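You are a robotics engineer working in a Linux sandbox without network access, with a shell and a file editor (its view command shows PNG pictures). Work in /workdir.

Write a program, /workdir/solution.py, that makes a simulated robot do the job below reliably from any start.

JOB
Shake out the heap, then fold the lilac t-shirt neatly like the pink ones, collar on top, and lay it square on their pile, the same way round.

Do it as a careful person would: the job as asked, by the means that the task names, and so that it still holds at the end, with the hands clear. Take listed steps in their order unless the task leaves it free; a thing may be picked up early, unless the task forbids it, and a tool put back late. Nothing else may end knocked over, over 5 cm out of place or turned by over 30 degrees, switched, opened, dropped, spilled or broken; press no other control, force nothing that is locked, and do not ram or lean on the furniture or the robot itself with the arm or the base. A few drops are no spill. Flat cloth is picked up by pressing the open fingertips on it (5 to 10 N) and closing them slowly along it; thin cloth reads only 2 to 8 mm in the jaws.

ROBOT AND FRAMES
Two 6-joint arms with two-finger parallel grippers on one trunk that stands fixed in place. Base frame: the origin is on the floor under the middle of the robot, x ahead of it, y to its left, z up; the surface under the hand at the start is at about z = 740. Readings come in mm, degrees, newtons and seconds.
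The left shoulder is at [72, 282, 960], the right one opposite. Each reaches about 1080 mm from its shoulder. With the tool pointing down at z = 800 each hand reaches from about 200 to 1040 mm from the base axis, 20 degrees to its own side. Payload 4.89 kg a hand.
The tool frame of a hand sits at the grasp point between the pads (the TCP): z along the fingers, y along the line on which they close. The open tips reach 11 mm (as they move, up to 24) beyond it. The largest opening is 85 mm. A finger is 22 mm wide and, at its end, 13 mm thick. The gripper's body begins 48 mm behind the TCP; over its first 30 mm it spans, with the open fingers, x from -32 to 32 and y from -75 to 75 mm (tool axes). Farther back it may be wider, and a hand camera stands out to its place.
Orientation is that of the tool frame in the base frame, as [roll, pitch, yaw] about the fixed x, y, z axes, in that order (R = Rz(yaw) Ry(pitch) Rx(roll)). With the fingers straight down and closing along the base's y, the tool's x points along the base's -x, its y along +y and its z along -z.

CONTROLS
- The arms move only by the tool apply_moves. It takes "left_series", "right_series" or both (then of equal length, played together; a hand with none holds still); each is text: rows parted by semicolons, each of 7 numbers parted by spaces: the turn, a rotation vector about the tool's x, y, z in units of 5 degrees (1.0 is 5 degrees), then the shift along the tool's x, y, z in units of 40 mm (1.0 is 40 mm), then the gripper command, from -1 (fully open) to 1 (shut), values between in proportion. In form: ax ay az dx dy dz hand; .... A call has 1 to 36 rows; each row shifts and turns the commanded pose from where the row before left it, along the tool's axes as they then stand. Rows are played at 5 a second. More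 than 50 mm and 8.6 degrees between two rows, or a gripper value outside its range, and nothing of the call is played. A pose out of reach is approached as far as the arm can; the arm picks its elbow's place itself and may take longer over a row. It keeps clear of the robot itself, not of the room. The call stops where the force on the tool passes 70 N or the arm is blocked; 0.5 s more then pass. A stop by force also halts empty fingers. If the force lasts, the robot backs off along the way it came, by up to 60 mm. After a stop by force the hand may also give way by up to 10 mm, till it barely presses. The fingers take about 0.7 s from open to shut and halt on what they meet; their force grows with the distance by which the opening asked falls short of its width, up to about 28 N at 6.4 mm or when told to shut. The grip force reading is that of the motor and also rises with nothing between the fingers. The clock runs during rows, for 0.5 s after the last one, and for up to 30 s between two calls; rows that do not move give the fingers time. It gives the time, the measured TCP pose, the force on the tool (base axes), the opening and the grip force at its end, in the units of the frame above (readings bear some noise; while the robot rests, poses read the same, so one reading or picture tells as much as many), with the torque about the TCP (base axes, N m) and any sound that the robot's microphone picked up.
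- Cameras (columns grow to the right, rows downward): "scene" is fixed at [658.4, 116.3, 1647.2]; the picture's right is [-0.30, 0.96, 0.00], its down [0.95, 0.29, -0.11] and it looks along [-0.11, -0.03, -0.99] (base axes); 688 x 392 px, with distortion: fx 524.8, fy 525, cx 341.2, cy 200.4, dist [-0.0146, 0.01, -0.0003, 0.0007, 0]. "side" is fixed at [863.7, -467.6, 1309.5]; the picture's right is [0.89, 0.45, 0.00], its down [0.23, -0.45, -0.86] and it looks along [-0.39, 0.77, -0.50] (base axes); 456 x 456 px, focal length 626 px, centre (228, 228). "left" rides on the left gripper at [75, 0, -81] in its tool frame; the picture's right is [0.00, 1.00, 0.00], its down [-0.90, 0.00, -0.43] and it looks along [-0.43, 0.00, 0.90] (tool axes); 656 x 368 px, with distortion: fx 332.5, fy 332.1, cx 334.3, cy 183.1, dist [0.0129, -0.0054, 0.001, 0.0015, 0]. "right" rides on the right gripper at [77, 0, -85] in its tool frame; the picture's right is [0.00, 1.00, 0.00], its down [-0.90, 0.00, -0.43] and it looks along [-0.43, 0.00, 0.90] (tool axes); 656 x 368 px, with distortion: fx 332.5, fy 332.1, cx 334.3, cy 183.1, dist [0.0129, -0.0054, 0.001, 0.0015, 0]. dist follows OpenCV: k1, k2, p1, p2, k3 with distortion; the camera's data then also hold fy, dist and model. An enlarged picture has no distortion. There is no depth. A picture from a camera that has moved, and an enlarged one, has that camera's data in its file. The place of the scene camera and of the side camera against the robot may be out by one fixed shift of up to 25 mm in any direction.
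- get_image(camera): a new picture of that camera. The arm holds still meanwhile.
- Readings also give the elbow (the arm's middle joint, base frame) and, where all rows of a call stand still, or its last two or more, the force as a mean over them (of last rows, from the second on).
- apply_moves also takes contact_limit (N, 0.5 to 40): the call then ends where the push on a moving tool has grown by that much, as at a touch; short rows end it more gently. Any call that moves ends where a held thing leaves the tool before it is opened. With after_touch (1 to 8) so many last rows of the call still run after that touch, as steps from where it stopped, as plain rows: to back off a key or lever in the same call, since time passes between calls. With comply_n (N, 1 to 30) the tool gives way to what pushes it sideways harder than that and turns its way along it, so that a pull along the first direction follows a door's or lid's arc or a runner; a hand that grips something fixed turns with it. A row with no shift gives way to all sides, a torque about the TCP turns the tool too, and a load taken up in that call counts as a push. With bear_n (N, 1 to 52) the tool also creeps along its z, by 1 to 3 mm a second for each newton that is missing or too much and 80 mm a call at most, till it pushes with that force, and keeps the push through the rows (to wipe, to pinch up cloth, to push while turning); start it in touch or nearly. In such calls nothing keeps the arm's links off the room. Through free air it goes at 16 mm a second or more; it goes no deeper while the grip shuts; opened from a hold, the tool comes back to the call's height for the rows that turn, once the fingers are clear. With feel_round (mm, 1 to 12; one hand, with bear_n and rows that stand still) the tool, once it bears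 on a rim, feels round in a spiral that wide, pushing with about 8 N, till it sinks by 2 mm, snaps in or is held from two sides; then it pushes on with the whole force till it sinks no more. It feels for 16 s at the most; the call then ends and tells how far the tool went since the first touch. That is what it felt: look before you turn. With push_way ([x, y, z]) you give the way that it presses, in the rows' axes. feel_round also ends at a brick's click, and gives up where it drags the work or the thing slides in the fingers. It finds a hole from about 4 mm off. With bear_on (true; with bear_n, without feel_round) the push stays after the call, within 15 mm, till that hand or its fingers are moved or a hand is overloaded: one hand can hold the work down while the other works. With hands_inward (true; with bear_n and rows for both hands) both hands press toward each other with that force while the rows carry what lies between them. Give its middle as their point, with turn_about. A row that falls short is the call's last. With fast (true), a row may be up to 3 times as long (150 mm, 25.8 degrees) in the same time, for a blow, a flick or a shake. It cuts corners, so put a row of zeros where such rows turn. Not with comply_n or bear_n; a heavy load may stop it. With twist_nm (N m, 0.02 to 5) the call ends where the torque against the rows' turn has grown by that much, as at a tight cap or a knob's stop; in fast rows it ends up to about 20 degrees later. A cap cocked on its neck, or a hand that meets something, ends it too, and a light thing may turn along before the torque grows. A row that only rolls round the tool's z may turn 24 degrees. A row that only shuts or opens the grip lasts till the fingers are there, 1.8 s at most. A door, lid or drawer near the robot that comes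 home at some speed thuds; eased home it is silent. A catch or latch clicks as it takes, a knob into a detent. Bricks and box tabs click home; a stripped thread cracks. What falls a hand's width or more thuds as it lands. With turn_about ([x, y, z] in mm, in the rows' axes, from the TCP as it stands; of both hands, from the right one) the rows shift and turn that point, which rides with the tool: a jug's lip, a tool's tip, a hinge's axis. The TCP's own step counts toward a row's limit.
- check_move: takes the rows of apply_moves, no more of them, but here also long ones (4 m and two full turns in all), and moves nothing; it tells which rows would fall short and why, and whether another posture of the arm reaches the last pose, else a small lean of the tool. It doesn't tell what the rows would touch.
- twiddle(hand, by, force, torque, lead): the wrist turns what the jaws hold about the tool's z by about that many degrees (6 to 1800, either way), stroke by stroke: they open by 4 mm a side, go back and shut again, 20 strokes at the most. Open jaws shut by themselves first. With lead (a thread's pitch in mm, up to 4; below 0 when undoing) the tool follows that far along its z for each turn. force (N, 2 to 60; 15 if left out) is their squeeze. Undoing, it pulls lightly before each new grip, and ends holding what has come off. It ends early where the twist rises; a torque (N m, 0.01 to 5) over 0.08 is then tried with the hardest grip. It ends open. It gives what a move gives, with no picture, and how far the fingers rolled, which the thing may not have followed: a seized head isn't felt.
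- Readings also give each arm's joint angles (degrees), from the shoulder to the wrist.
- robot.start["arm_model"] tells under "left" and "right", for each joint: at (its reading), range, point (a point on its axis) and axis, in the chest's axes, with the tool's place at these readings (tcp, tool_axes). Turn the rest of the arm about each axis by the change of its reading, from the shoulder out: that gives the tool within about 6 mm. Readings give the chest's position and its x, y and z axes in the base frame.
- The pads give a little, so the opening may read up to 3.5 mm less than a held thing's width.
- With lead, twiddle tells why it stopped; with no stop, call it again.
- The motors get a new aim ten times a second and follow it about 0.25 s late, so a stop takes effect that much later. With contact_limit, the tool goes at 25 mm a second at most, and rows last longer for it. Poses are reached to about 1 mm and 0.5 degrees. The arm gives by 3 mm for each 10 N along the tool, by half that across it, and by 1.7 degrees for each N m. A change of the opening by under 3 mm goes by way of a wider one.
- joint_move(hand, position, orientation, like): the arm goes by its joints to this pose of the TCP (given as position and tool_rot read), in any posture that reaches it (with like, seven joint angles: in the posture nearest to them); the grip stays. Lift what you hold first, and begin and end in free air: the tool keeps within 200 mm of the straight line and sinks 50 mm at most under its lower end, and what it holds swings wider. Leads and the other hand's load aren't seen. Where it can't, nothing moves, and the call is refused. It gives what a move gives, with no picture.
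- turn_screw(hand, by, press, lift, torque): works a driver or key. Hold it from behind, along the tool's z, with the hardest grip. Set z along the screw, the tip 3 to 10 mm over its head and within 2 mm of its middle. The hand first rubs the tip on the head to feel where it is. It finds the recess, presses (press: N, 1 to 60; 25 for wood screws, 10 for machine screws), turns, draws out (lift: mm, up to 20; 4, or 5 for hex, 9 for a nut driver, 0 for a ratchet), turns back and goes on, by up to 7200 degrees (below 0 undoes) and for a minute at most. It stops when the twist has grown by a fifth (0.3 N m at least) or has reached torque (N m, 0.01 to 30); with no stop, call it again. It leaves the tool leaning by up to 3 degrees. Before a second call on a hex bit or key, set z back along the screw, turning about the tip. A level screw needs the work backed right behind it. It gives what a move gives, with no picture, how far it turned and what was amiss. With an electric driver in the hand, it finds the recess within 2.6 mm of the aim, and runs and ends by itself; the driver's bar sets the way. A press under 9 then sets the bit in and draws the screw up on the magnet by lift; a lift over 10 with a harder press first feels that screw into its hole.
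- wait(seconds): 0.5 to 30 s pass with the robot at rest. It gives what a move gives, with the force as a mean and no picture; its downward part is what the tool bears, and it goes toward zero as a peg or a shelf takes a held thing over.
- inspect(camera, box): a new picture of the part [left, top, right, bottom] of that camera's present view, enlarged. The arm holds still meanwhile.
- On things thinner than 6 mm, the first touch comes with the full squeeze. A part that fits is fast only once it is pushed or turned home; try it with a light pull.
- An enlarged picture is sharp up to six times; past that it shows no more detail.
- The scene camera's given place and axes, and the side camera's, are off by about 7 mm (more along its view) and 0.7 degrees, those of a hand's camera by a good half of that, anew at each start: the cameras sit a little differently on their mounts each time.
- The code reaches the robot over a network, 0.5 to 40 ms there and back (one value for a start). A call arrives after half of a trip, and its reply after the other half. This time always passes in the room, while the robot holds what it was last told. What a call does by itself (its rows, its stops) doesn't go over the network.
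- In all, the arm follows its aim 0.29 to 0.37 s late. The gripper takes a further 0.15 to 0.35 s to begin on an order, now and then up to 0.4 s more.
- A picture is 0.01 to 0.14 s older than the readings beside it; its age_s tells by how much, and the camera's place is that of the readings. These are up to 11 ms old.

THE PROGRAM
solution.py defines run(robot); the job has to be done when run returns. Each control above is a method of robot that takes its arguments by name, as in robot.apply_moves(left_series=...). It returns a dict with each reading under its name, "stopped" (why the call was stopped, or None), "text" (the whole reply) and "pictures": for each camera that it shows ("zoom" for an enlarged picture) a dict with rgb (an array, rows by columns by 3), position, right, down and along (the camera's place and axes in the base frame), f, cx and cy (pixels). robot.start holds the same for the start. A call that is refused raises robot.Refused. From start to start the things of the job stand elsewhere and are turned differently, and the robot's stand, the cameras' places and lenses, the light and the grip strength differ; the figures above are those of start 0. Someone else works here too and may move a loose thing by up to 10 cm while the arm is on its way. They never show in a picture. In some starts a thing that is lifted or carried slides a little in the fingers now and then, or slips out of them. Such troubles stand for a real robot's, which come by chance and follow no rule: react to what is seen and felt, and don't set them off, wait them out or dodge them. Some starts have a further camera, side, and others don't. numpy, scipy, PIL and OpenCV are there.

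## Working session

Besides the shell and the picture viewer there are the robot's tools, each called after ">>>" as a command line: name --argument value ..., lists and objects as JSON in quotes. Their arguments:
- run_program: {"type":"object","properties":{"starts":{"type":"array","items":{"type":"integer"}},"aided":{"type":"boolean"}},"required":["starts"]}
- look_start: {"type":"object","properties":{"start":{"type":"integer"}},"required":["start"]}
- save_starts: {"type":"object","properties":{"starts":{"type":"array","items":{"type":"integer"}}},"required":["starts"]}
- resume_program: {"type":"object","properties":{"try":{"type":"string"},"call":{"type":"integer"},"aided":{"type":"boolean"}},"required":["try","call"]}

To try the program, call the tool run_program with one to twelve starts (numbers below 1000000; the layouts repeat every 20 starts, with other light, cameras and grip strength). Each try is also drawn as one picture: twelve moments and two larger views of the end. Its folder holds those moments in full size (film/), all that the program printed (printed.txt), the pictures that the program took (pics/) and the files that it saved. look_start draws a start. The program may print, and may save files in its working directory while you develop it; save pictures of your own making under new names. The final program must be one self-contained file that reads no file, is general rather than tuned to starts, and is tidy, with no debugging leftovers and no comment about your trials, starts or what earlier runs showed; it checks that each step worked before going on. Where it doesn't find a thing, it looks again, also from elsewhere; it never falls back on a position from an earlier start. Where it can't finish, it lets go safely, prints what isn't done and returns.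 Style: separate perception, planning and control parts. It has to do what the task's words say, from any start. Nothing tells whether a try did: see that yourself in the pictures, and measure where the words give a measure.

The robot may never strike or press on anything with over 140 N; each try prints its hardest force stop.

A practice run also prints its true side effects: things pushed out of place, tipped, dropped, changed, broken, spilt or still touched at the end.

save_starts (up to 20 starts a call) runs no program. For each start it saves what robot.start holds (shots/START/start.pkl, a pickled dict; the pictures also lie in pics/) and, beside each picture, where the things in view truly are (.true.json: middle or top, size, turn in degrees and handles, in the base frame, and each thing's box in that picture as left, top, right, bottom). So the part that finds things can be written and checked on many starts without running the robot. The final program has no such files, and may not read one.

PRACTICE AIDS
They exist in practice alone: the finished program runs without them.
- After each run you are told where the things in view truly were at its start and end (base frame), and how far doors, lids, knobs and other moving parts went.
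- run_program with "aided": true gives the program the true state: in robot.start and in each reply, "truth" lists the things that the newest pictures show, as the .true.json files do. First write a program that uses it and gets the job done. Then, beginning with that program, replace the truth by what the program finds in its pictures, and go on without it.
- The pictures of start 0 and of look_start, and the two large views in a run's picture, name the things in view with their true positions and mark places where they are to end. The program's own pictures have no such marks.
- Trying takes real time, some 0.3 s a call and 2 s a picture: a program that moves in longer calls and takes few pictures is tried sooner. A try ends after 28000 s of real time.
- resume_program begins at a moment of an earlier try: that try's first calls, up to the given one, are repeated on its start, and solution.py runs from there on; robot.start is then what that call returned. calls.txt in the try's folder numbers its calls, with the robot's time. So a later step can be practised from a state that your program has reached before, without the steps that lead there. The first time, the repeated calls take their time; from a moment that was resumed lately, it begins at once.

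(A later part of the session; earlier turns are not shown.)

```bash
cd /workdir; cat src/e_control.py src/f_job.py
```

```text
# --------------------------------------------------------------------------
# Control
# --------------------------------------------------------------------------

class Hands:
    """Plays planned ways on the robot and keeps its latest readings."""
    MAX_ROWS = 36

    def __init__(self, robot, planner):
        self.robot, self.planner, self.reading = robot, planner, robot.start
        self.asked = {side: 0.0 if self.opening(side) < 18 else self.opening(side) for side in HANDS}
        self.yaws = {side: planner.arms[side].bearing(robot.start[side + "_position"])
                     + OUTWARD[side] * robot.start[side + "_joint angles"][6] for side in HANDS}
        self.balance = {}

    def opening(self, side):
        return min(float(self.reading[side + "_opening"]), FULL_OPENING)

    def force(self, side):
        return np.array(self.reading[side + "_ft_force"], float)

    def _frame(self, side):
        return (np.array(self.reading[side + "_position"], float),
                Rotation.from_euler("xyz", self.reading[side + "_tool_rot"], degrees=True))

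    def pose(self, side):
        position, rotation = self._frame(side)
        yaw, lean = yaw_and_lean(rotation)
        yaw = self.yaws[side] + wrap(yaw - self.yaws[side])
        return Pose(position + TIP * rotation.apply(UP), yaw, lean, self.asked[side])

    def poses(self):
        return {side: self.pose(side) for side in HANDS}

    def _rows(self, side, poses):
        position, rotation = self._frame(side)
        rows = []
        for pose in poses:
            turned = pose.rotation()
            target = pose.tip - TIP * turned.apply(UP)
            turn = np.degrees((rotation.inv() * turned).as_rotvec()) / 5
            shift = rotation.inv().apply(target - position) / 40
            grip = np.clip(1 - 2 * pose.opening / FULL_OPENING, -1, 1)
            rows.append(" ".join(f"{value:.4f}" for value in (*turn, *shift, grip)))
            position, rotation = target, turned
        return "; ".join(rows)

    def play(self, tracks, **options):
        """One pose a row for each hand; raises Trouble where the robot stops short."""
        for first in range(0, len(next(iter(tracks.values()))), self.MAX_ROWS):
            part = {side: poses[first:first + self.MAX_ROWS] for side, poses in tracks.items()}
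            try:
                self.reading = self.robot.apply_moves(
                    **{side + "_series": self._rows(side, poses) for side, poses in part.items()}, **options)
            except self.robot.Refused as refusal:
                raise Trouble(f"a move was refused: {refusal}") from None
            for side, poses in part.items():
                self.asked[side] = poses[-1].opening
                self.yaws[side] = (self.planner.arms[side].bearing(self.reading[side + "_position"])
                                   + OUTWARD[side] * self.reading[side + "_joint angles"][6])
            if "contact_limit" in options:
                return
            if self.reading["stopped"]:
                raise Trouble(f"a move stopped: {self.reading['stopped']}")
            if "bear_n" not in options and any(distance(self.pose(side).tip, poses[-1].tip) > 25
                                               for side, poses in part.items()):
                raise Trouble("a move fell short")

    @staticmethod
    def _tracks(ways, moving, step):
        """The ways cut into rows of at most step mm."""
        tracks = {side: [] for side in moving}
        for index in range(1, len(ways[moving[0]])):
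            pairs = {side: ways[side][index - 1:index + 1] for side in moving}
            count = 1
            for a, b in pairs.values():
                turn = np.degrees((a.rotation().inv() * b.rotation()).magnitude())
                length = distance(a.tip, b.tip) + np.radians(distance(a.lean, b.lean)) * TIP
                count = max(count, int(np.ceil(max(length / step, turn / (20 if step > 44 else 7.5)) - 0.05)))
            for side, (a, b) in pairs.items():
                tracks[side] += [a.between(b, k / count) for k in range(1, count + 1)]
        return tracks

    def _in_reach(self, tracks):
        """Asks the robot whether it would get through the rows."""
        stride = len(next(iter(tracks.values()))) // self.MAX_ROWS + 1
        try:
            reply = self.robot.check_move(**{side + "_series": self._rows(side, poses[::-stride][::-1])
                                             for side, poses in tracks.items()})
        except self.robot.Refused:
            return True
        return all(float(gap) < 12 for gap in re.findall(r"short by ([\d.]+) mm", reply["text"]))

    def move(self, goals, step=90.0):
        """Takes hands through their lists of goals, in rows of at most step mm."""
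        for caution, order in itertools.product((0.0, 25.0, 50.0), itertools.permutations(goals)):
            self.planner.caution = caution
            ways, _ = self.planner.plan(self.poses(), {side: goals[side] for side in order})
            self.planner.caution = 0.0
            tracks = self._tracks(ways, list(goals), step)
            if self.planner.rate(ways, list(goals), 1.25) <= self.planner.LIMIT and self._in_reach(tracks):
                return self.play(tracks, **({"fast": True} if step > 44 else {}))
        raise Unreachable("there is no clear way for the arms")

    def holds(self, side):
        return self.asked[side] == 0 and self.opening(side) > 0.8

    def check_hold(self, sides):
        for side in sides:
            if not self.holds(side):
                raise Trouble(f"the {side} hand has no hold of the shirt")

    def carry(self, goals, step=80.0):
        self.move(goals, step)
        self.check_hold(goals)

    def pinch(self, poses, force, slides):
        """From above the poses: presses the open fingertips on the cloth and shuts them along it."""
        self.move({side: [pose.raised(3)] for side, pose in poses.items()}, step=30)
        now = self.poses()
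        self.play({side: [replace(now[side], tip=now[side].tip + share * np.r_[slides[side], 0],
                                  opening=(1 - share) * now[side].opening)
                          for share in (0, 0, 0, 0, 0, 0.33, 0.67, 1, 1, 1)] for side in poses}, bear_n=force)
        self.check_hold(poses)

    def shake(self, sides, stroke):
        now = self.poses()
        self.play({side: [replace(now[side], tip=now[side].tip + share * np.asarray(stroke))
                          for share in (1, 1, 0, 0, 1, 1, 0, 0)] for side in sides}, fast=True)
        self.check_hold(sides)

    def stretch(self, widest, pull):
        """Draws the hands apart till the cloth between them is taut."""
        now = self.poses()
        apart = unit(now["left"].tip - now["right"].tip)
        steps = np.arange(6.0, (widest - width_of(now)) / 2, 6.0)
        if len(steps):
            self.play({side: [replace(now[side], tip=now[side].tip + OUTWARD[side] * step * apart) for step in steps]
                       for side in HANDS}, contact_limit=pull)
            self.check_hold(HANDS)

    def release(self, sides):
        """Opens the fingers a little, then wider as they draw back along themselves."""
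        now = self.poses()
        self.play({side: [replace(now[side], tip=now[side].tip - back * now[side].rotation().apply(UP),
                                  opening=max(opening, now[side].opening))
                          for back, opening in ((0, 22), (12, 32), (40, 45))] for side in sides})

    def look(self, side):
        reply = self.robot.get_image(camera=side)
        picture = reply["pictures"][side]
        view = View(picture, finger_mask(picture, self.reading, side))
        if side not in self.balance:
            self.balance[side] = colour_balance(view)
        return replace(view, balance=self.balance[side])


# --------------------------------------------------------------------------
# The job
# --------------------------------------------------------------------------

@dataclass
class Lay:
    """What is known of how the shirt was last laid down."""
    kind: str = "heap"
    ends: dict = field(default_factory=dict)
    face_up: bool = False
    by_corner: bool = False


class Job:
    """Round by round: looks, checks that the last step worked, and takes the next one or starts over."""
    MAX_ROUNDS = 60
    STAGES = ("shaken out flat", "folded on one side", "folded on both sides", "folded in half", "laid on the pile")

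    def __init__(self, robot):
        self.room = Room()
        self.planner = Planner(robot.start, self.room)
        self.hands = Hands(robot, self.planner)
        self.lane = self.frame = None
        self.lay = Lay()
        self.stage = self.misses = self.two_handed = self.corrections = 0
        self.aim = np.zeros(2)

    # Looking

    def look_from(self, **poses):
        now = self.hands.poses()
        self.hands.move({side: [now[side].raised(max(TABLE_Z + 150 - now[side].tip[2], 0), freedom="any"),
                                replace(pose, freedom="none")] for side, pose in poses.items()}, step=120)
        return [self.hands.look(side) for side in poses]

    def find_table(self):
        views = []
        for x in (490, 600, 420, 680):
            views += self.look_from(left=vantage((x, 280), 440, -20, 10), right=vantage((x + 50, -20), 390, -30))
            edge = find_edge(views)
            wall = edge and find_wall(views, edge)
            if wall:
                self.room.edge, self.room.wall = edge, wall
                return views
        raise Trouble("the table's edge and the wall were not found")

    def survey(self):
        room = self.room
        views = self.find_table()
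        for shift in ((0, 0), (130, 0), (0, -130), (0, 130), (-90, 0)):
            views += self.look_from(left=vantage((room.edge + 150 + shift[0], room.wall - 270), 460),
                                    right=vantage(np.add((room.edge + 130, room.wall - 900), shift), 420))
            room.basket = room.basket or find_basket(views, room)
            room.pile = find_pile(views[-1:]) or self.look_for_pile(pink_patch(views)[0])
            if room.pile:
                self.lane = choose_lane(room)
                return
        raise Trouble("the pink pile was not found")

    def look_for_pile(self, pink):
        if area(pink) > 3000:
            return find_pile(self.look_from(right=vantage(places(pink).mean(0) - [100, 0], 420)))
        return None

    def look_round(self):
        """Views of the basket and the pile; notes where either has been moved."""
        room = self.room
        views = self.look_from(left=vantage((room.edge + 150, room.wall - 270), 460),
                               right=vantage(room.pile.centre - [100, 0], 420))
        pile, basket = find_pile(views[1:]), find_basket(views, room)
        if room.update(pile, basket):
            self.lane = choose_lane(room)
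        return views

    def overview(self):
        """The shirt's outline; where it is not wholly in sight, from more places."""
        height = (6.0, 7.0, 10.0, 18.0)[self.stage]
        spare = self.look_round()
        x, y = max(self.room.edge + 80, 420), self.lane.point(200, 0)[1]
        views = []
        for ahead in (0, 170):
            views += self.look_from(**{side: vantage((x + ahead, y + 135 * OUTWARD[side]), 490 - ahead / 2, -3)
                                       for side in HANDS})
            if wholly_seen(views, height):
                break
            views += spare
            spare = []
        return Silhouette(views, height)

    # Taking hold

    def rest_pose(self, side):
        y = self.room.wall - 260 if side == "left" else -420
        return Pose(at((self.room.edge + 20, y), 440), 20 * OUTWARD[side], opening=FULL_OPENING)

    def take(self, choices, afterwards):
        """Pinches the cloth at the best of the choices; returns the hands' poses and that choice."""
        idle = {side: self.rest_pose(side) for side in HANDS}
        poses, grips = self.planner.choose_grips(choices, idle, afterwards)
        self.hands.move({side: [poses[side].raised(150, freedom="any"), poses[side].raised(60)] if side in poses
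                         else [idle[side]] * 2 for side in HANDS}, step=110)
        force = max(grip.force for grip in grips.values()) + min(self.misses, 2)
        self.misses += 1
        self.hands.pinch(poses, min(force, 10), {side: closing_slide(pose, grips[side]) for side, pose in poses.items()})
        self.misses = 0
        return {side: self.hands.pose(side) for side in poses}, grips

    def tip_grip(self, shape, tip):
        inward = shape.inward(tip)
        xy = tip + (15 + 8 * min(self.misses, 3)) * inward
        return Grip(xy, heading(inward), 90.0, self.room.surface(xy))

    def put_down(self, sides, kind, **known):
        self.lay = Lay(kind, {side: self.hands.pose(side).tip[:2] for side in sides}, **known)
        self.two_handed = self.two_handed + 1 if len(sides) == 2 else 0
        self.hands.release(sides)

    def let_go(self):
        """Lowers whatever the hands hold onto the table and opens them."""
        sides = [side for side in HANDS if self.hands.holds(side)]
        now = self.hands.poses()
        try:
            if any(now[side].tip[2] > TABLE_Z + 130 for side in sides):
                spots = {side: self.lane.point(200, 150 * OUTWARD[side] * (len(sides) - 1)) for side in sides}
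                self.hands.move({side: [held(now[side], spots[side], max(now[side].tip[2] - TABLE_Z - 100, 150)),
                                        held(now[side], spots[side], 70)] if side in sides
                                 else [now[side].raised(30, freedom="any"), self.rest_pose(side)] for side in HANDS})
        except Trouble as trouble:
            print(f"Letting go where the hands are: {trouble}.")
        try:
            self.hands.release(HANDS)
        except Trouble as trouble:
            print(f"The hands did not draw back: {trouble}.")

    # Shaking the shirt out

    def hang_by_one(self, shape, tip, by_corner):
        """Shakes the shirt out by one place, so that a corner drops lowest, and trails it over the table."""
        def ways(poses):
            return [eased(part, self.planner.arms) for part in hang_by_one(poses["left"], self.room)]
        poses, _ = self.take([{"left": self.tip_grip(shape, tip)}], lambda poses, _: joined(*ways(poses)))
        self.lay = Lay()
        up, down = ways(poses)
        self.hands.carry(up, 100)
        self.hands.shake(["left"], [0, 0, -90])
        self.hands.carry(down, 70)
        self.put_down(["left"], "one", by_corner=by_corner)

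    def hang_by_two(self, shape, tips, kind, drop=355.0, either_way=True, crosswise=False):
        """Shakes the shirt out by two places, the first in the left hand, and lays its lower part flat."""
        grips = [self.tip_grip(shape, tip) for tip in tips]

        def up(poses):
            return eased(hang_by_two(poses, self.lane, drop), self.planner.arms)

        def down(poses):
            return eased(trail_crosswise(poses, self.room, drop) if crosswise
                         else trail_lengthwise(poses, self.lane, self.room, drop), self.planner.arms)
        poses, _ = self.take(hand_orders(grips)[:1 + either_way], lambda poses, _: joined(up(poses), down(ends_of(up(poses)))))
        self.lay = Lay()
        self.hands.carry(up(poses), 100)
        self.hands.stretch(540, 2.5)
        self.hands.shake(HANDS, [0, 0, -70])
        self.hands.carry(down(self.hands.poses()), 70)
        self.put_down(HANDS, kind, face_up=crosswise)

    def hang_by_hem(self, frame, corners, face_up, leeway):
        """Takes the hem's corners, each with the hand that brings the face down, and lays the shirt in the lane."""
        grips = []
        for corner, side in zip(corners, SIDES):
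            xy = corner + mirrored(HEM_GRIP - HEM + 2 - 5 * self.misses, side) @ frame.axes()
            grips.append(Grip(xy, frame.angle - 90 * side, leeway, self.room.surface(xy)))

        def way(poses, _):
            up = hang_by_hem(poses, self.lane)
            return joined(up, trail_by_hem(ends_of(up), self.lane))
        poses, _ = self.take([hand_orders(grips)[face_up]], way)
        self.lay = Lay()
        self.hands.carry(hang_by_hem(poses, self.lane), 100)
        self.hands.stretch(335, 2.0)
        self.hands.shake(HANDS, [0, 0, -50])
        self.hands.carry(trail_by_hem(self.hands.poses(), self.lane), 60)
        self.put_down(HANDS, "hem")

    def lifts_by_landmarks(self, shape, frame):
        """Holding one end of the shirt flattens the other, so the ends take turns."""
        corners, sleeves = hem_corners(shape, frame), sleeve_tips(shape, frame)
        face_up = self.lay.face_up or shows_print(shape, frame)
        hem_gap, sleeve_gap = shortfall(frame, corners, HEM), shortfall(frame, sleeves, CUFF_TOP)
        whole_hem = 285 < distance(*corners) < 375
        hem_next = {"hem": False, "low": whole_hem, "sleeves": True}.get(self.lay.kind, hem_gap < max(sleeve_gap, 70))
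        if hem_next and whole_hem:
            yield self.hang_by_hem, frame, corners, face_up, 30.0
            yield self.hang_by_hem, frame, corners, face_up, 90.0
        if hem_next and hem_gap < 300 and (not whole_hem or sleeve_gap > 250):
            yield self.hang_by_two, shape, corners, "low", 440.0
        drop = HEM[0] + 5 - max(frame.local(sleeves)[:, 0].mean(), 60)
        face_down = sleeves[::-1] if face_up else sleeves
        yield self.hang_by_two, shape, face_down, "sleeves", drop, False
        yield self.hang_by_two, shape, face_down[::-1], "sleeves", drop, False, True
        yield self.hang_by_two, shape, corners, "low", 440.0

    def lifts(self, shape):
        """The ways to lift the shirt next, the most promising first."""
        lay = self.lay
        if self.misses < 3 and self.two_handed < 8:
            frame = find_shirt(shape)
            if frame:
                yield from self.lifts_by_landmarks(shape, frame)
            if len(lay.ends) == 2 and lay.kind != "hem":
                yield self.hang_by_two, shape, find_free_edge(shape, lay.ends), "two", 400.0
            if lay.kind == "one":
                top = lay.ends["left"]
                tail = shape.rim[np.linalg.norm(shape.rim - top, axis=1).argmax()]
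                if lay.by_corner and distance(top, tail) > 380:
                    yield self.hang_by_two, shape, [shape.extreme(top - shape.middle, top, 50), tail], "two"
                yield self.hang_by_one, shape, tail, True
        tips = outliers(shape, self.room, lay.ends.values())
        skip = max(self.misses - 2, 0) % len(tips)
        for tip in tips[skip:] + tips[:skip]:
            yield self.hang_by_one, shape, tip, shape.area > 100000

    def first_in_reach(self, steps):
        """Takes the first of the steps for which the arms find a way."""
        for step, *details in steps:
            try:
                return step(*details)
            except Unreachable:
                if any(self.hands.holds(side) for side in HANDS):
                    raise
        raise Unreachable("the arms cannot get at the shirt")

    # Folding and placing

    def fold(self, moves):
        """Each move is a grip, and the place and height to which the cloth that it holds is turned over."""
        def way(poses, chosen):
            return {side: fold_arc(poses[side], grip.xy, end, landing)
                    for side in HANDS for grip, end, landing in moves if grip is chosen[side]}
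        self.hands.carry(way(*self.take(hand_orders([move[0] for move in moves]), way)), 40)
        self.put_down(HANDS, "fold")

    def place(self, shape, grips):
        length = 2 * distance(bundle_middle(shape, self.frame), self.frame.centre)
        target = Frame(self.room.pile.centre + self.aim, self.room.pile.angle)

        def ways(poses):
            return lay_on_pile(poses, self.frame, length, target)
        poses, _ = self.take([dict(zip(HANDS, sorted(grips, key=lambda grip: -grip.xy[1])))],
                             lambda poses, _: joined(*ways(poses)))
        up, down = ways(poses)
        self.hands.carry(up, 60)
        self.hands.carry(down, 40)
        self.put_down(HANDS, "pile")

    def advance(self, shape):
        """The next fold or the placing; the outer fingers come down on the cloth where there is no room beside it."""
        def step(beyond):
            if self.stage < 2:
                return self.fold, side_fold(shape, self.frame, SIDES[self.stage], beyond)
            if self.stage == 2:
                return self.fold, half_fold(shape, self.frame, beyond)
            return self.place, shape, bundle_grips(shape, self.frame, self.room, beyond + 2)
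        self.first_in_reach(step(beyond - 4 * self.misses) for beyond in (6, -8, -20))
        self.stage = min(self.stage + 1, 4)

    def start_over(self, reason):
        print(f"Starting over: {reason}.")
        self.stage, self.lay, self.two_handed, self.corrections, self.aim = 0, Lay(), 8, 0, np.zeros(2)

    def settle(self):
        """Whether the shirt lies neatly and square on the pile; if it is neat but not square, it is laid again."""
        pile, height = self.room.pile, PILE_HEIGHT + 16
        views = self.look_from(left=self.rest_pose("left"), right=vantage(pile.centre - [60, 0], 400))[1:]
        moved = pile_shift(views, pile)
        pile.centre = pile.centre + moved
        shape = Silhouette(views, height) if wholly_seen(views, height) and self.corrections < 4 else None
        self.frame = shape and check_bundle(shape, Frame(shape.middle + 120 * direction(pile.angle), pile.angle + 180))
        if not self.frame or not shows_print(shape, self.frame):
            self.start_over("the shirt did not come down neatly")
            return False
        off, skew = bundle_middle(shape, self.frame) - pile.centre, wrap(self.frame.angle + 180 - pile.angle)
        if max(np.abs(pile.axes() @ off).max() / 20, abs(skew) / 7) < 1 + 0.25 * self.corrections:
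            return True
        self.corrections += 1
        self.aim = np.clip(self.aim - 0.5 * (off + moved), -20, 20)
        self.advance(shape)
        return False

    def take_round(self):
        """One look and one step; true once the job is done."""
        if self.stage == 4:
            return self.settle()
        shape = self.overview()
        if self.stage == 0:
            self.frame = check_flat(shape, self.lane)
        else:
            self.frame = (check_first_side, check_second_side, check_bundle)[self.stage - 1](shape, self.frame)
        if self.frame and self.misses < 4:
            try:
                self.advance(shape)
                return False
            except Unreachable:
                if any(self.hands.holds(side) for side in HANDS):
                    raise
        if self.stage > 0:
            self.start_over(f"the shirt is not neatly {self.STAGES[self.stage]}")
        self.first_in_reach(self.lifts(shape))
        return False

    def run(self):
        try:
            self.survey()
        except Trouble as trouble:
            print(f"Not done: {trouble}; the shirt is still in its heap.")
            return
        for _ in range(self.MAX_ROUNDS):
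            try:
                if self.take_round():
                    print("Done: the lilac shirt lies folded on the pile.")
                    return
            except Trouble as trouble:
                print(f"Trying again: {trouble}.")
                self.let_go()
        print(f"Not done: the shirt is not neatly {', nor '.join(self.STAGES[self.stage:])}.")


def run(robot):
    Job(robot).run()
```

```bash
cd /workdir; cat dev/wrap.py dev/debug.py dev/lib.py dev/seq.py dev/zoom.py dev/decide.py build.sh
```

```text
def _traced(cls,name,show=None):
    f=getattr(cls,name)
    def g(self,*a,**k):
        log('>>',name,*([show(*a,**k)] if show else []))
        try: return f(self,*a,**k)
        except Trouble as e:
            log('!!',name,type(e).__name__,e); raise
    g.__name__=name; setattr(cls,name,g)
for _m in ('survey','hang_by_one','fold','place','let_go'): _traced(Job,_m)
_traced(Job,'hang_by_two',lambda shape,tips,kind,*a:(kind,*a))
_traced(Job,'hang_by_hem',lambda f,c,*a:a)
_traced(Job,'start_over',lambda r:r)
_views=[]; _J=[]
_look=Hands.look
def look(self,side,*a,**k):
    v=_look(self,side,*a,**k); _views.append(v); return v
Hands.look=look
def _state(self):
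    return dict(room={k:(getattr(v,'__dict__',v)) for k,v in self.room.__dict__.items()},lane=self.lane.__dict__,lay=self.lay.__dict__,stage=self.stage,frame=self.frame and self.frame.__dict__)
_sil=Silhouette.__init__
def sil(self,views,height):
    J=_J[0]; dump_views('ov',views,**_state(J)); _sil(self,views,height)
    log('stage',J.stage,'area %.0f flower %.0f'%(self.area,area(self.flower)),'pile',rnd(J.room.pile.centre),'%.1f'%J.room.pile.angle,rnd([J.room.pile.length,J.room.pile.width]),'lane',rnd(J.lane.centre))
Silhouette.__init__=sil
def _checked(name,alongs):
    f=globals()[name]
    def g(shape,frame):
        out=f(shape,frame); F=out or (frame if name=='check_first_side' else centred(shape,frame,alongs)[0])
        log('CHECK',name,bool(out),'L',rnd(shape.breadths(F,alongs[::2],1)),'R',rnd(shape.breadths(F,alongs[::2],-1)),'ends',rnd(shape.ends(F,np.arange(-75,76,25),1)),'area',int(shape.area))
        return out or (F if LENIENT else None)
    globals()[name]=g
for _n,_a in (('check_first_side',STRIP),('check_second_side',STRIP),('check_bundle',BUNDLE)): _checked(_n,_a)
_settle=Job.settle
def settle(self):
    out=_settle(self); log('SETTLE',out,'aim',rnd(self.aim)); return out
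Job.settle=settle
_pinch=Hands.pinch
def pinch(self,poses,*a,**k):
    log('PINCH',{s:(rnd(p.tip),round(p.yaw),rnd(p.lean),round(p.opening)) for s,p in poses.items()}); return _pinch(self,poses,*a,**k)
Hands.pinch=pinch
def snap(rb):
    rb.get_image(camera='side' if 'side' in rb.start['pictures'] else 'scene'); log('snap',rb.n)
_carry=Hands.carry
def carry(self,*a,**k):
    try: return _carry(self,*a,**k)
    finally:
        if _J[0].stage>0 or _J[0].frame: snap(self.robot)
Hands.carry=carry
_round=Job.take_round
def take_round(self):
    if time.time()-_T0>BUDGET and self.stage==0 or LENIENT and (self.corrections>1 or _J[1:]): raise SystemError('budget')
    out=_round(self)
    return out
Job.take_round=take_round
_so=Job.start_over
def start_over(self,r):
    if LENIENT and self.stage==4: _J.append(1)
    _so(self,r)
Job.start_over=start_over
LENIENT=True; BUDGET=1900
def run(robot):
    rb=Spy(robot)
    try:
        J=Job(rb); _J.append(J); J.run(); log('DONE'); print('t=%.0f'%rb.clock)
    except Exception as e:
        log('END',traceback.format_exc()); print('ended t=%.0f'%rb.clock,type(e).__name__,e)

# ---- development only ----
import time, pickle, traceback
_T0=time.time(); _N=[0]
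def log(*a):
    with open('log.txt','a') as f: print('[%4.0f]'%(time.time()-_T0),*a,file=f)
def rnd(a): return np.round(np.asarray(a,float)).astype(int).tolist()
class Spy:
    def __init__(s,r): s.r=r; s.truth=None; s.start=r.start; s.Refused=r.Refused; s.n=0; s.clock=r.start['clock']
    def __getattr__(s,name):
        fn=getattr(s.r,name)
        def call(**kw):
            t=time.time()
            try: L=fn(**kw)
            except s.r.Refused as e: log('REFUSED',name,e); raise
            s.n+=1
            if name=='apply_moves':
                k=[v for a,v in kw.items() if a.endswith('series')][0].count(';')+1
                extra=[l for l in L['text'].split('\n') if not l.startswith(('clock','left_','right_','chest','left joints','right joints'))]
                log('#%d t=%.1f (+%.1f, %.0fs) %d rows'%(s.n,L['clock'],L['clock']-s.clock,time.time()-t,k),{a:v for a,v in kw.items() if not a.endswith('series')} or '',
                    *['| %s %s f%s o%.1f g%.0f'%(h[0].upper(),rnd(L[h+'_position']),rnd(L[h+'_ft_force']),L[h+'_opening'],L[h+'_grasp_force']) for h in HANDS if h+'_series' in kw],*extra)
                s.clock=L['clock']
            if L.get('truth'): s.truth=L['truth']
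            return L
        return call
def dump(name,obj):
    _N[0]+=1
    with open('%02d_%s.pkl'%(_N[0],name),'wb') as f: pickle.dump(obj,f)
    log('dump %02d_%s'%(_N[0],name))
def dump_views(name,views,**more):
    dump(name,dict(views=[(v.picture,np.packbits(v.hidden),v.balance) for v in views],**more))
import glob,pickle,sys,os
for _f in sorted(glob.glob('/workdir/src/*.py')): exec(compile(open(_f).read(),_f,'exec'))
sys.path.insert(0,'/workdir/dev')
from mont import mont
def loadv(f):
    d=pickle.load(open(f,'rb'))
    if 'views' in d:
        d['views']=[View(p,np.unpackbits(h)[:p['rgb'].shape[0]*p['rgb'].shape[1]].reshape(p['rgb'].shape[:2])>0,b) for p,h,b in d['views']]
    return d
def mosaic(views,h=0):
    acc=np.zeros(MAP_X.shape+(3,),np.float32); n=np.zeros(MAP_X.shape,bool)
    for v in views:
        c,s=v.from_above(h); m=s&~n; acc[m]=c[m]; n|=s
    return np.clip(acc[...,::-1],0,255).astype(np.uint8).copy()
def px(xy,k=1): 
    c=cells(xy); return tuple(int(round(v*k)) for v in (c[1],c[0]))
def drawbox(im,b,col):
    if b is None: return
    P=[b.point(a*b.length/2,c*b.width/2) for a,c in((1,1),(1,-1),(-1,-1),(-1,1))]
    cv2.polylines(im,[np.array([px(p) for p in P])],True,col,1); cv2.line(im,px(b.centre),px(b.point(100,0)),col,1)
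def outline(im,m,col):
    cs,_=cv2.findContours(m.astype(np.uint8),cv2.RETR_LIST,cv2.CHAIN_APPROX_NONE); cv2.drawContours(im,cs,-1,col,1)
def show(im,x0=200,x1=1300,y0=-700,y1=800):
    a,b=cells([x0,y0]).astype(int),cells([x1,y1]).astype(int)
    return im[max(a[0],0):b[0],max(a[1],0):b[1]][::-1,::-1].copy()
def loadpng(f,balance=None):
    import json
    j=json.load(open(f[:-4]+'.json')); p={k:(np.array(v,float) if isinstance(v,list) else v) for k,v in j.items()}
    p['rgb']=cv2.imread(f)[...,::-1].copy()
    dark=cv2.dilate((p['rgb'].max(-1)<40).astype(np.uint8),np.ones((9,9),np.uint8))>0
    v=View(p,dark&False); v.balance=colour_balance(v) if balance is None else balance
    return v
def fine(view,x0,x1,y0,y1,h=5,res=0.7,grid=50):
    xs=np.arange(x1,x0,-res); ys=np.arange(y1,y0,-res); X,Y=np.meshgrid(xs,ys,indexing='ij')
    u,v=project(view.picture,np.dstack([X,Y,np.full(X.shape,TABLE_Z+h)]))
    im=cv2.remap(view.picture['rgb'],u.astype(np.float32),v.astype(np.float32),cv2.INTER_CUBIC)[...,::-1].copy()
    if grid:
        for gx in range(int(np.ceil(x0/grid))*grid,int(x1),grid):
            for gy in range(int(np.ceil(y0/grid))*grid,int(y1),grid):
                cv2.circle(im,(int((y1-gy)/res),int((x1-gx)/res)),1,(0,255,0),-1)
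            cv2.putText(im,str(gx),(0,int((x1-gx)/res)),0,0.35,(0,255,0),1)
        for gy in range(int(np.ceil(y0/grid))*grid,int(y1),grid): cv2.putText(im,str(gy),(int((y1-gy)/res),10),0,0.35,(0,255,0),1)
    return im
def drawpat(im,pat,fr,col):
    if fr is None: return
    for p in fr.world(pat[:,0]): cv2.circle(im,px(p),1,col,-1)
import json
def true_room(s):
    things={}
    for f in glob.glob(f'/workdir/shots/{s}/pics/*.true.json'):
        for t in json.load(open(f))['things']: things[(t['name'],t.get('centre',[0,0,0])[2]>760)]=t
    p=things[('folded pink t-shirt',True)]; b=things.get(('white laundry basket',True)); h=[t for k,t in things.items() if 'lilac' in k[0]][0]
    edge=round((h['centre'][0]-232)/50)*50; wall=h['centre'][1]+490
    f=f'/workdir/runs/006_start{s}/01_room.pkl'; r=None
    if os.path.exists(f) and os.path.getsize(f): r=pickle.load(open(f,'rb')); edge,wall=r[:2]
    basket=Box(np.array(b['centre'][:2]),b['yaw'],300,230,100) if b else (Box(**r[3]) if r else Box(np.array([edge+400,wall-170.]),0,300,230,100))
    return Room(edge,wall,Box(np.array(p['centre'][:2]),p['yaw']+90,250,225,41),basket)

import re
def room_of(d):
    r=d['room']; return Room(r['edge'],r['wall'],*(Box(**{k:v for k,v in r[n].items()}) if r[n] else None for n in('pile','basket')))
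def steps(run):
    """per overview dump: following actions and pinches"""
    out={}; cur=None
    for l in open(f'{run}/log.txt'):
        m=re.search(r'dump (\d+_\w+)',l)
        if m: cur=out.setdefault(m.group(1),dict(act=[],pin=[]))
        elif cur is not None:
            m=re.search(r'(>>|!!) (\w+)',l)
            if m and m.group(2)!='improve': cur['act'].append(('!' if m.group(1)=='!!' else '')+m.group(2).replace('hang_by_','').replace('lay_by_','').replace('lay_',''))
            if 'PINCH' in l: cur['pin']+= [(h,int(a),int(b),int(y)) for h,a,b,y in re.findall(r"'(l|r)\w+': \(\[(-?\d+), (-?\d+), \d+\], (-?\d+)",l)]
    return out
def tiles(run,k=0.75,only=None):
    T=[]; S=steps(run)
    for i,(name,st) in enumerate(S.items()):
        if only and i+1 not in only: continue
        d=loadv(f'{run}/{name}.pkl')
        if not d.get('views'): continue
        room=room_of(d); im=mosaic(d['views'],4); lane=Frame(**d['lane'])
        for p in lane.world(WHOLE[::3,0]): cv2.circle(im,px(p),0,(0,255,0),-1)
        for h,x,y,yaw in st['pin']:
            v=20*direction(yaw+90); cv2.line(im,px(np.array([x,y])-v),px(np.array([x,y])+v),(0,0,255) if h=='r' else (255,255,0),2)
        t=show(im,room.edge-50,room.edge+610,room.wall-930,room.wall-90); t=cv2.resize(t,(int(420*k),int(330*k)),interpolation=cv2.INTER_AREA if k<1 else cv2.INTER_CUBIC)
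        cv2.putText(t,run.split('start')[1]+':'+name[:2]+' '+' '.join(st['act']),(3,12),0,0.42,(0,255,255),1); T.append(t)
    return T
def sheet(T,cols):
    T=T+[np.zeros_like(T[0])]*(-len(T)%cols); return np.vstack([np.hstack(T[i:i+cols]) for i in range(0,len(T),cols)])

def zoom(run,i,res=1.1,h=5,box=None,which=None):
    d=loadv(glob.glob(f'{run}/{i:02d}_*.pkl')[0]); room=room_of(d); lane=Frame(**d['lane']); c=lane.point(230,0)
    if box=='pile': c=room.pile.centre; r=(190,190)
    elif box is None: r=(290,300)
    else: r=box
    vs=d['views']; 
    def seen(v): return v.from_above(h)[1][int(cells(c)[0])-100:int(cells(c)[0])+100,max(int(cells(c)[1])-120,0):int(cells(c)[1])+120].mean()
    v=max(vs,key=seen) if which is None else vs[which]
    im=fine(v,c[0]-r[0],c[0]+r[0],c[1]-r[1],c[1]+r[1],h,res,50).astype(np.float32)
    im=np.clip(im*min(2.0,135/im.mean()),0,255).astype(np.uint8)
    cv2.putText(im,run.split('start')[1]+':%d'%i,(30,30),0,0.6,(0,255,255),2)
    return im[:int(2*r[0]/res),:int(2*r[1]/res)].copy()

def survey_views(run,count=4):
    fs=[f for f in sorted(glob.glob(f'{run}/pics/*.png')) if not os.path.basename(f).startswith('000') and ('left' in f or 'right' in f)][:count]
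    V=[]; bal={}; _ref=loadv('runs/009_start7/01_ov.pkl')['views']
    for f in fs:
        side='left' if 'left' in f else 'right'; v=loadpng(f); v.hidden=_ref[side=='right'].hidden
        if side not in bal: bal[side]=colour_balance(v)
        v.balance=bal[side]; V.append(v)
    return V

POLY=np.vstack([HALF_RIM,mirrored(HALF_RIM[::-1],-1)])
def ov(key):
    b,s,i=key.split(':'); return loadv(glob.glob(f'runs/{int(b):03d}_start{s}/{int(i):02d}_*.pkl')[0])
def tile(d,draw=None,text='',size=(300,250),h=6):
    im=mosaic(d['views'],h); r=d['room']
    if draw: draw(im)
    t=show(im,r['edge']-50,r['edge']+570,r['wall']-870,r['wall']-130); t=cv2.resize(t,size,interpolation=cv2.INTER_AREA)
    cv2.putText(t,text,(3,12),0,0.42,(0,255,255),1); return t
def poly(im,P,col=(0,255,0)): cv2.polylines(im,[np.array([px(p) for p in P])],True,col,1,cv2.LINE_AA)
exec(open('dev/lib.py').read())
if 1:
    b=sys.argv[1]; k=float(os.environ.get('K',0.7)); cols=int(os.environ.get('C',5)); T=[]
    for s in sys.argv[2:]:
        s,_,o=s.partition(':'); t=tiles(f'runs/{b}_start{s}',k,[int(x) for x in o.split(',')] if o else None)
        T+=t+([np.zeros_like(t[0])]*(-len(t)%cols) if not o and t else [])
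    cv2.imwrite('tmp/seq.png',sheet(T,cols))
exec(open('dev/lib.py').read())
if 1:
    b=sys.argv[1]; T=[]
    for s in sys.argv[2:]:
        s,_,o=s.partition(':'); T+=[zoom(f'runs/{b}_start{s}',int(i),float(os.environ.get('R',1.2)),float(os.environ.get('H',5)),os.environ.get('B')) for i in o.split(',')]
    cv2.imwrite('tmp/zoom.png',sheet(T,int(os.environ.get('C',3))))
exec(open('dev/lib.py').read())
def decide(k):
    d=ov(k); J=Job.__new__(Job); J.room=room_of(d); J.lane=Frame(**d['lane']); J.misses=J.two_handed=0; J.lay=Lay(**d['lay']) if d.get('lay') else Lay('two')
    s=Silhouette(d['views'],6); flat=check_flat(s,J.lane); step,*det=next(J.lifts(s)); name=step.__name__[8:]; pts=[det[1]] if name=='one' else det[1]
    def draw(im):
        if flat: poly(im,flat.world(POLY))
        else:
            for p,c in zip(pts,((255,255,0),(0,0,255))): cv2.circle(im,px(p),5,c,2)
    return tile(d,draw,k+' '+J.lay.kind+'>'+('FLAT' if flat else name+' '+(det[2] if name=='two' else 'up' if name=='hem' and det[2] else '')),(264,220))
keys=[]
for a in sys.argv[1:]:
    b,s,o=a.split(':'); keys+=[f'{b}:{s}:{i}' for i in o.split(',')]
cv2.imwrite('tmp/z.png',sheet([decide(k) for k in keys],7))
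#!/bin/sh
# usage: build.sh [dev files...]
cd /workdir; cat src/*.py "$@" > solution.py; python3 -c "import ast;ast.parse(open('solution.py').read())" && wc -l solution.py
```

>>> run_program --starts '[0,1,2,3,5,6,7,9,11,14,16,18]'

```text
start 0: the program ran to its end; ended at 213 s after 162 calls; force stops 0; side effects: none; picture: runs/011_start0/film.png
truly, at the start (base frame, mm): lilac t-shirt middle [716.0, 115.0, 772.0]; folded pink t-shirt middle [703.0, -290.0, 771.0], turned -96.0 degrees; folded pink t-shirt middle [712.0, -292.0, 750.0], turned -98.0 degrees
truly, at the end (base frame, mm): lilac t-shirt middle [650.0, 55.0, 747.0]; folded pink t-shirt middle [703.0, -290.0, 771.0], turned -96.0 degrees; folded pink t-shirt middle [712.0, -292.0, 750.0], turned -98.0 degrees; white laundry basket middle [892.0, 431.0, 790.0], turned 179.0 degrees
Trying again: a move stopped: stopped in row 12 (left hand): the held thing left the tool; the commanded pose is now the measured one.
ended t=213 SystemError budget

start 1: the program ran to its end; ended at 247 s after 202 calls; force stops 0; side effects: none; picture: runs/011_start1/film.png
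truly, at the start (base frame, mm): lilac t-shirt middle [646.0, 193.0, 772.0]; folded pink t-shirt middle [653.0, -238.0, 771.0], turned -102.0 degrees; folded pink t-shirt middle [662.0, -241.0, 750.0], turned -104.0 degrees
truly, at the end (base frame, mm): lilac t-shirt middle [634.0, -212.0, 795.0]; folded pink t-shirt middle [657.0, -239.0, 771.0], turned -102.0 degrees
Done: the lilac shirt lies folded on the pile.
t=247

start 2: the program ran to its end; ended at 206 s after 146 calls; force stops 0; side effects: none; picture: runs/011_start2/film.png
truly, at the start (base frame, mm): lilac t-shirt middle [642.0, 86.0, 772.0]; white laundry basket middle [780.0, 418.0, 790.0], turned 178.0 degrees; folded pink t-shirt middle [665.0, -301.0, 771.0], turned -112.0 degrees; folded pink t-shirt middle [675.0, -297.0, 750.0], turned -115.0 degrees
truly, at the end (base frame, mm): lilac t-shirt middle [585.0, 144.0, 751.0]; white laundry basket middle [780.0, 418.0, 790.0], turned 178.0 degrees
ended t=206 SystemError budget

start 3: the program ran to its end; ended at 215 s after 165 calls; force stops 1, the hardest at 70 N; side effects: none; picture: runs/011_start3/film.png
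truly, at the start (base frame, mm): lilac t-shirt middle [581.0, 131.0, 772.0]; folded pink t-shirt middle [557.0, -250.0, 771.0], turned -84.0 degrees; folded pink t-shirt middle [569.0, -241.0, 750.0], turned -86.0 degrees; white laundry basket middle [840.0, 473.0, 790.0], turned -170.0 degrees
truly, at the end (base frame, mm): lilac t-shirt middle [469.0, 108.0, 748.0]; folded pink t-shirt middle [557.0, -250.0, 771.0], turned -84.0 degrees; folded pink t-shirt middle [569.0, -241.0, 750.0], turned -86.0 degrees; white laundry basket middle [840.0, 473.0, 790.0], turned -170.0 degrees
Trying again: a move stopped: stopped in row 13 (left hand): the force on the tool passed its limit at 70 N (the readings are from after the stop); the commanded pose is now the measured one.
ended t=215 SystemError budget

start 5: the program ran to its end; ended at 273 s after 217 calls; force stops 0; side effects: none; picture: runs/011_start5/film.png
truly, at the start (base frame, mm): lilac t-shirt middle [611.0, 109.0, 772.0]; white laundry basket middle [784.0, 412.0, 790.0], turned 170.0 degrees; folded pink t-shirt middle [623.0, -353.0, 771.0], turned -84.0 degrees; folded pink t-shirt middle [635.0, -344.0, 750.0], turned -87.0 degrees
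truly, at the end (base frame, mm): lilac t-shirt middle [610.0, -353.0, 795.0]; folded pink t-shirt middle [635.0, -344.0, 750.0], turned -87.0 degrees
Done: the lilac shirt lies folded on the pile.
t=273

start 6: the program ran to its end; ended at 242 s after 197 calls; force stops 0; side effects: none; picture: runs/011_start6/film.png
truly, at the start (base frame, mm): lilac t-shirt middle [674.0, 95.0, 770.0]; folded pink t-shirt middle [688.0, -320.0, 771.0], turned -85.0 degrees; folded pink t-shirt middle [701.0, -311.0, 750.0], turned -88.0 degrees; white laundry basket middle [850.0, 428.0, 790.0], turned -169.0 degrees
truly, at the end (base frame, mm): lilac t-shirt middle [668.0, -314.0, 795.0]; folded pink t-shirt middle [693.0, -319.0, 771.0], turned -84.0 degrees; folded pink t-shirt middle [704.0, -310.0, 750.0], turned -87.0 degrees
Done: the lilac shirt lies folded on the pile.
t=242

start 7: the program ran to its end; ended at 213 s after 181 calls; force stops 0; side effects: none; picture: runs/011_start7/film.png
truly, at the start (base frame, mm): lilac t-shirt middle [672.0, 198.0, 770.0]; folded pink t-shirt middle [682.0, -244.0, 771.0], turned -72.0 degrees; folded pink t-shirt middle [692.0, -230.0, 750.0], turned -75.0 degrees; white laundry basket middle [887.0, 501.0, 790.0], turned -169.0 degrees
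truly, at the end (base frame, mm): lilac t-shirt middle [653.0, -246.0, 797.0]; folded pink t-shirt middle [682.0, -244.0, 771.0], turned -72.0 degrees; folded pink t-shirt middle [692.0, -230.0, 750.0], turned -75.0 degrees
Done: the lilac shirt lies folded on the pile.
t=212

start 9: the program ran to its end; ended at 268 s after 217 calls; force stops 0; side effects: none; picture: runs/011_start9/film.png
truly, at the start (base frame, mm): lilac t-shirt middle [577.0, 193.0, 770.0]; folded pink t-shirt middle [605.0, -225.0, 771.0], turned -77.0 degrees; folded pink t-shirt middle [616.0, -213.0, 750.0], turned -80.0 degrees; white laundry basket middle [788.0, 486.0, 790.0], turned 171.0 degrees
truly, at the end (base frame, mm): lilac t-shirt middle [580.0, -230.0, 796.0]; folded pink t-shirt middle [609.0, -220.0, 771.0], turned -75.0 degrees; folded pink t-shirt middle [619.0, -209.0, 750.0], turned -78.0 degrees
Done: the lilac shirt lies folded on the pile.
t=268

start 11: the program ran to its end; ended at 205 s after 150 calls; force stops 0; side effects: none; picture: runs/011_start11/film.png
truly, at the start (base frame, mm): lilac t-shirt middle [522.0, 204.0, 770.0]; folded pink t-shirt middle [496.0, -193.0, 771.0], turned -65.0 degrees; folded pink t-shirt middle [503.0, -185.0, 750.0], turned -68.0 degrees; white laundry basket middle [738.0, 486.0, 790.0], turned -166.0 degrees
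truly, at the end (base frame, mm): lilac t-shirt middle [535.0, 147.0, 747.0]; folded pink t-shirt middle [496.0, -193.0, 771.0], turned -65.0 degrees; folded pink t-shirt middle [503.0, -185.0, 750.0], turned -68.0 degrees; white laundry basket middle [738.0, 486.0, 790.0], turned -166.0 degrees
ended t=205 SystemError budget

start 14: the program ran to its end; ended at 243 s after 197 calls; force stops 0; side effects: none; picture: runs/011_start14/film.png
truly, at the start (base frame, mm): lilac t-shirt middle [575.0, 206.0, 770.0]; white laundry basket middle [728.0, 526.0, 790.0], turned 171.0 degrees; folded pink t-shirt middle [628.0, -253.0, 771.0], turned -88.0 degrees; folded pink t-shirt middle [637.0, -248.0, 750.0], turned -90.0 degrees
truly, at the end (base frame, mm): lilac t-shirt middle [611.0, -248.0, 796.0]; folded pink t-shirt middle [638.0, -249.0, 771.0], turned -85.0 degrees; folded pink t-shirt middle [648.0, -243.0, 750.0], turned -88.0 degrees
Done: the lilac shirt lies folded on the pile.
t=243

start 16: the program ran to its end; ended at 220 s after 166 calls; force stops 0; side effects: none; picture: runs/011_start16/film.png
truly, at the start (base frame, mm): lilac t-shirt middle [692.0, 137.0, 772.0]; folded pink t-shirt middle [674.0, -252.0, 771.0], turned -82.0 degrees; folded pink t-shirt middle [686.0, -241.0, 750.0], turned -85.0 degrees; white laundry basket middle [898.0, 431.0, 790.0], turned -163.0 degrees
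truly, at the end (base frame, mm): lilac t-shirt middle [622.0, 114.0, 748.0]; folded pink t-shirt middle [674.0, -252.0, 771.0], turned -82.0 degrees; folded pink t-shirt middle [686.0, -241.0, 750.0], turned -85.0 degrees; white laundry basket middle [898.0, 431.0, 790.0], turned -163.0 degrees
ended t=220 SystemError budget

start 18: the program ran to its end; ended at 236 s after 197 calls; force stops 0; side effects: none; picture: runs/011_start18/film.png
truly, at the start (base frame, mm): lilac t-shirt middle [642.0, 137.0, 772.0]; folded pink t-shirt middle [632.0, -275.0, 771.0], turned -87.0 degrees; folded pink t-shirt middle [642.0, -269.0, 750.0], turned -90.0 degrees; white laundry basket middle [876.0, 474.0, 790.0], turned 172.0 degrees
truly, at the end (base frame, mm): lilac t-shirt middle [611.0, -267.0, 794.0]; folded pink t-shirt middle [636.0, -274.0, 771.0], turned -86.0 degrees; folded pink t-shirt middle [644.0, -268.0, 750.0], turned -89.0 degrees
Done: the lilac shirt lies folded on the pile.
t=236
```

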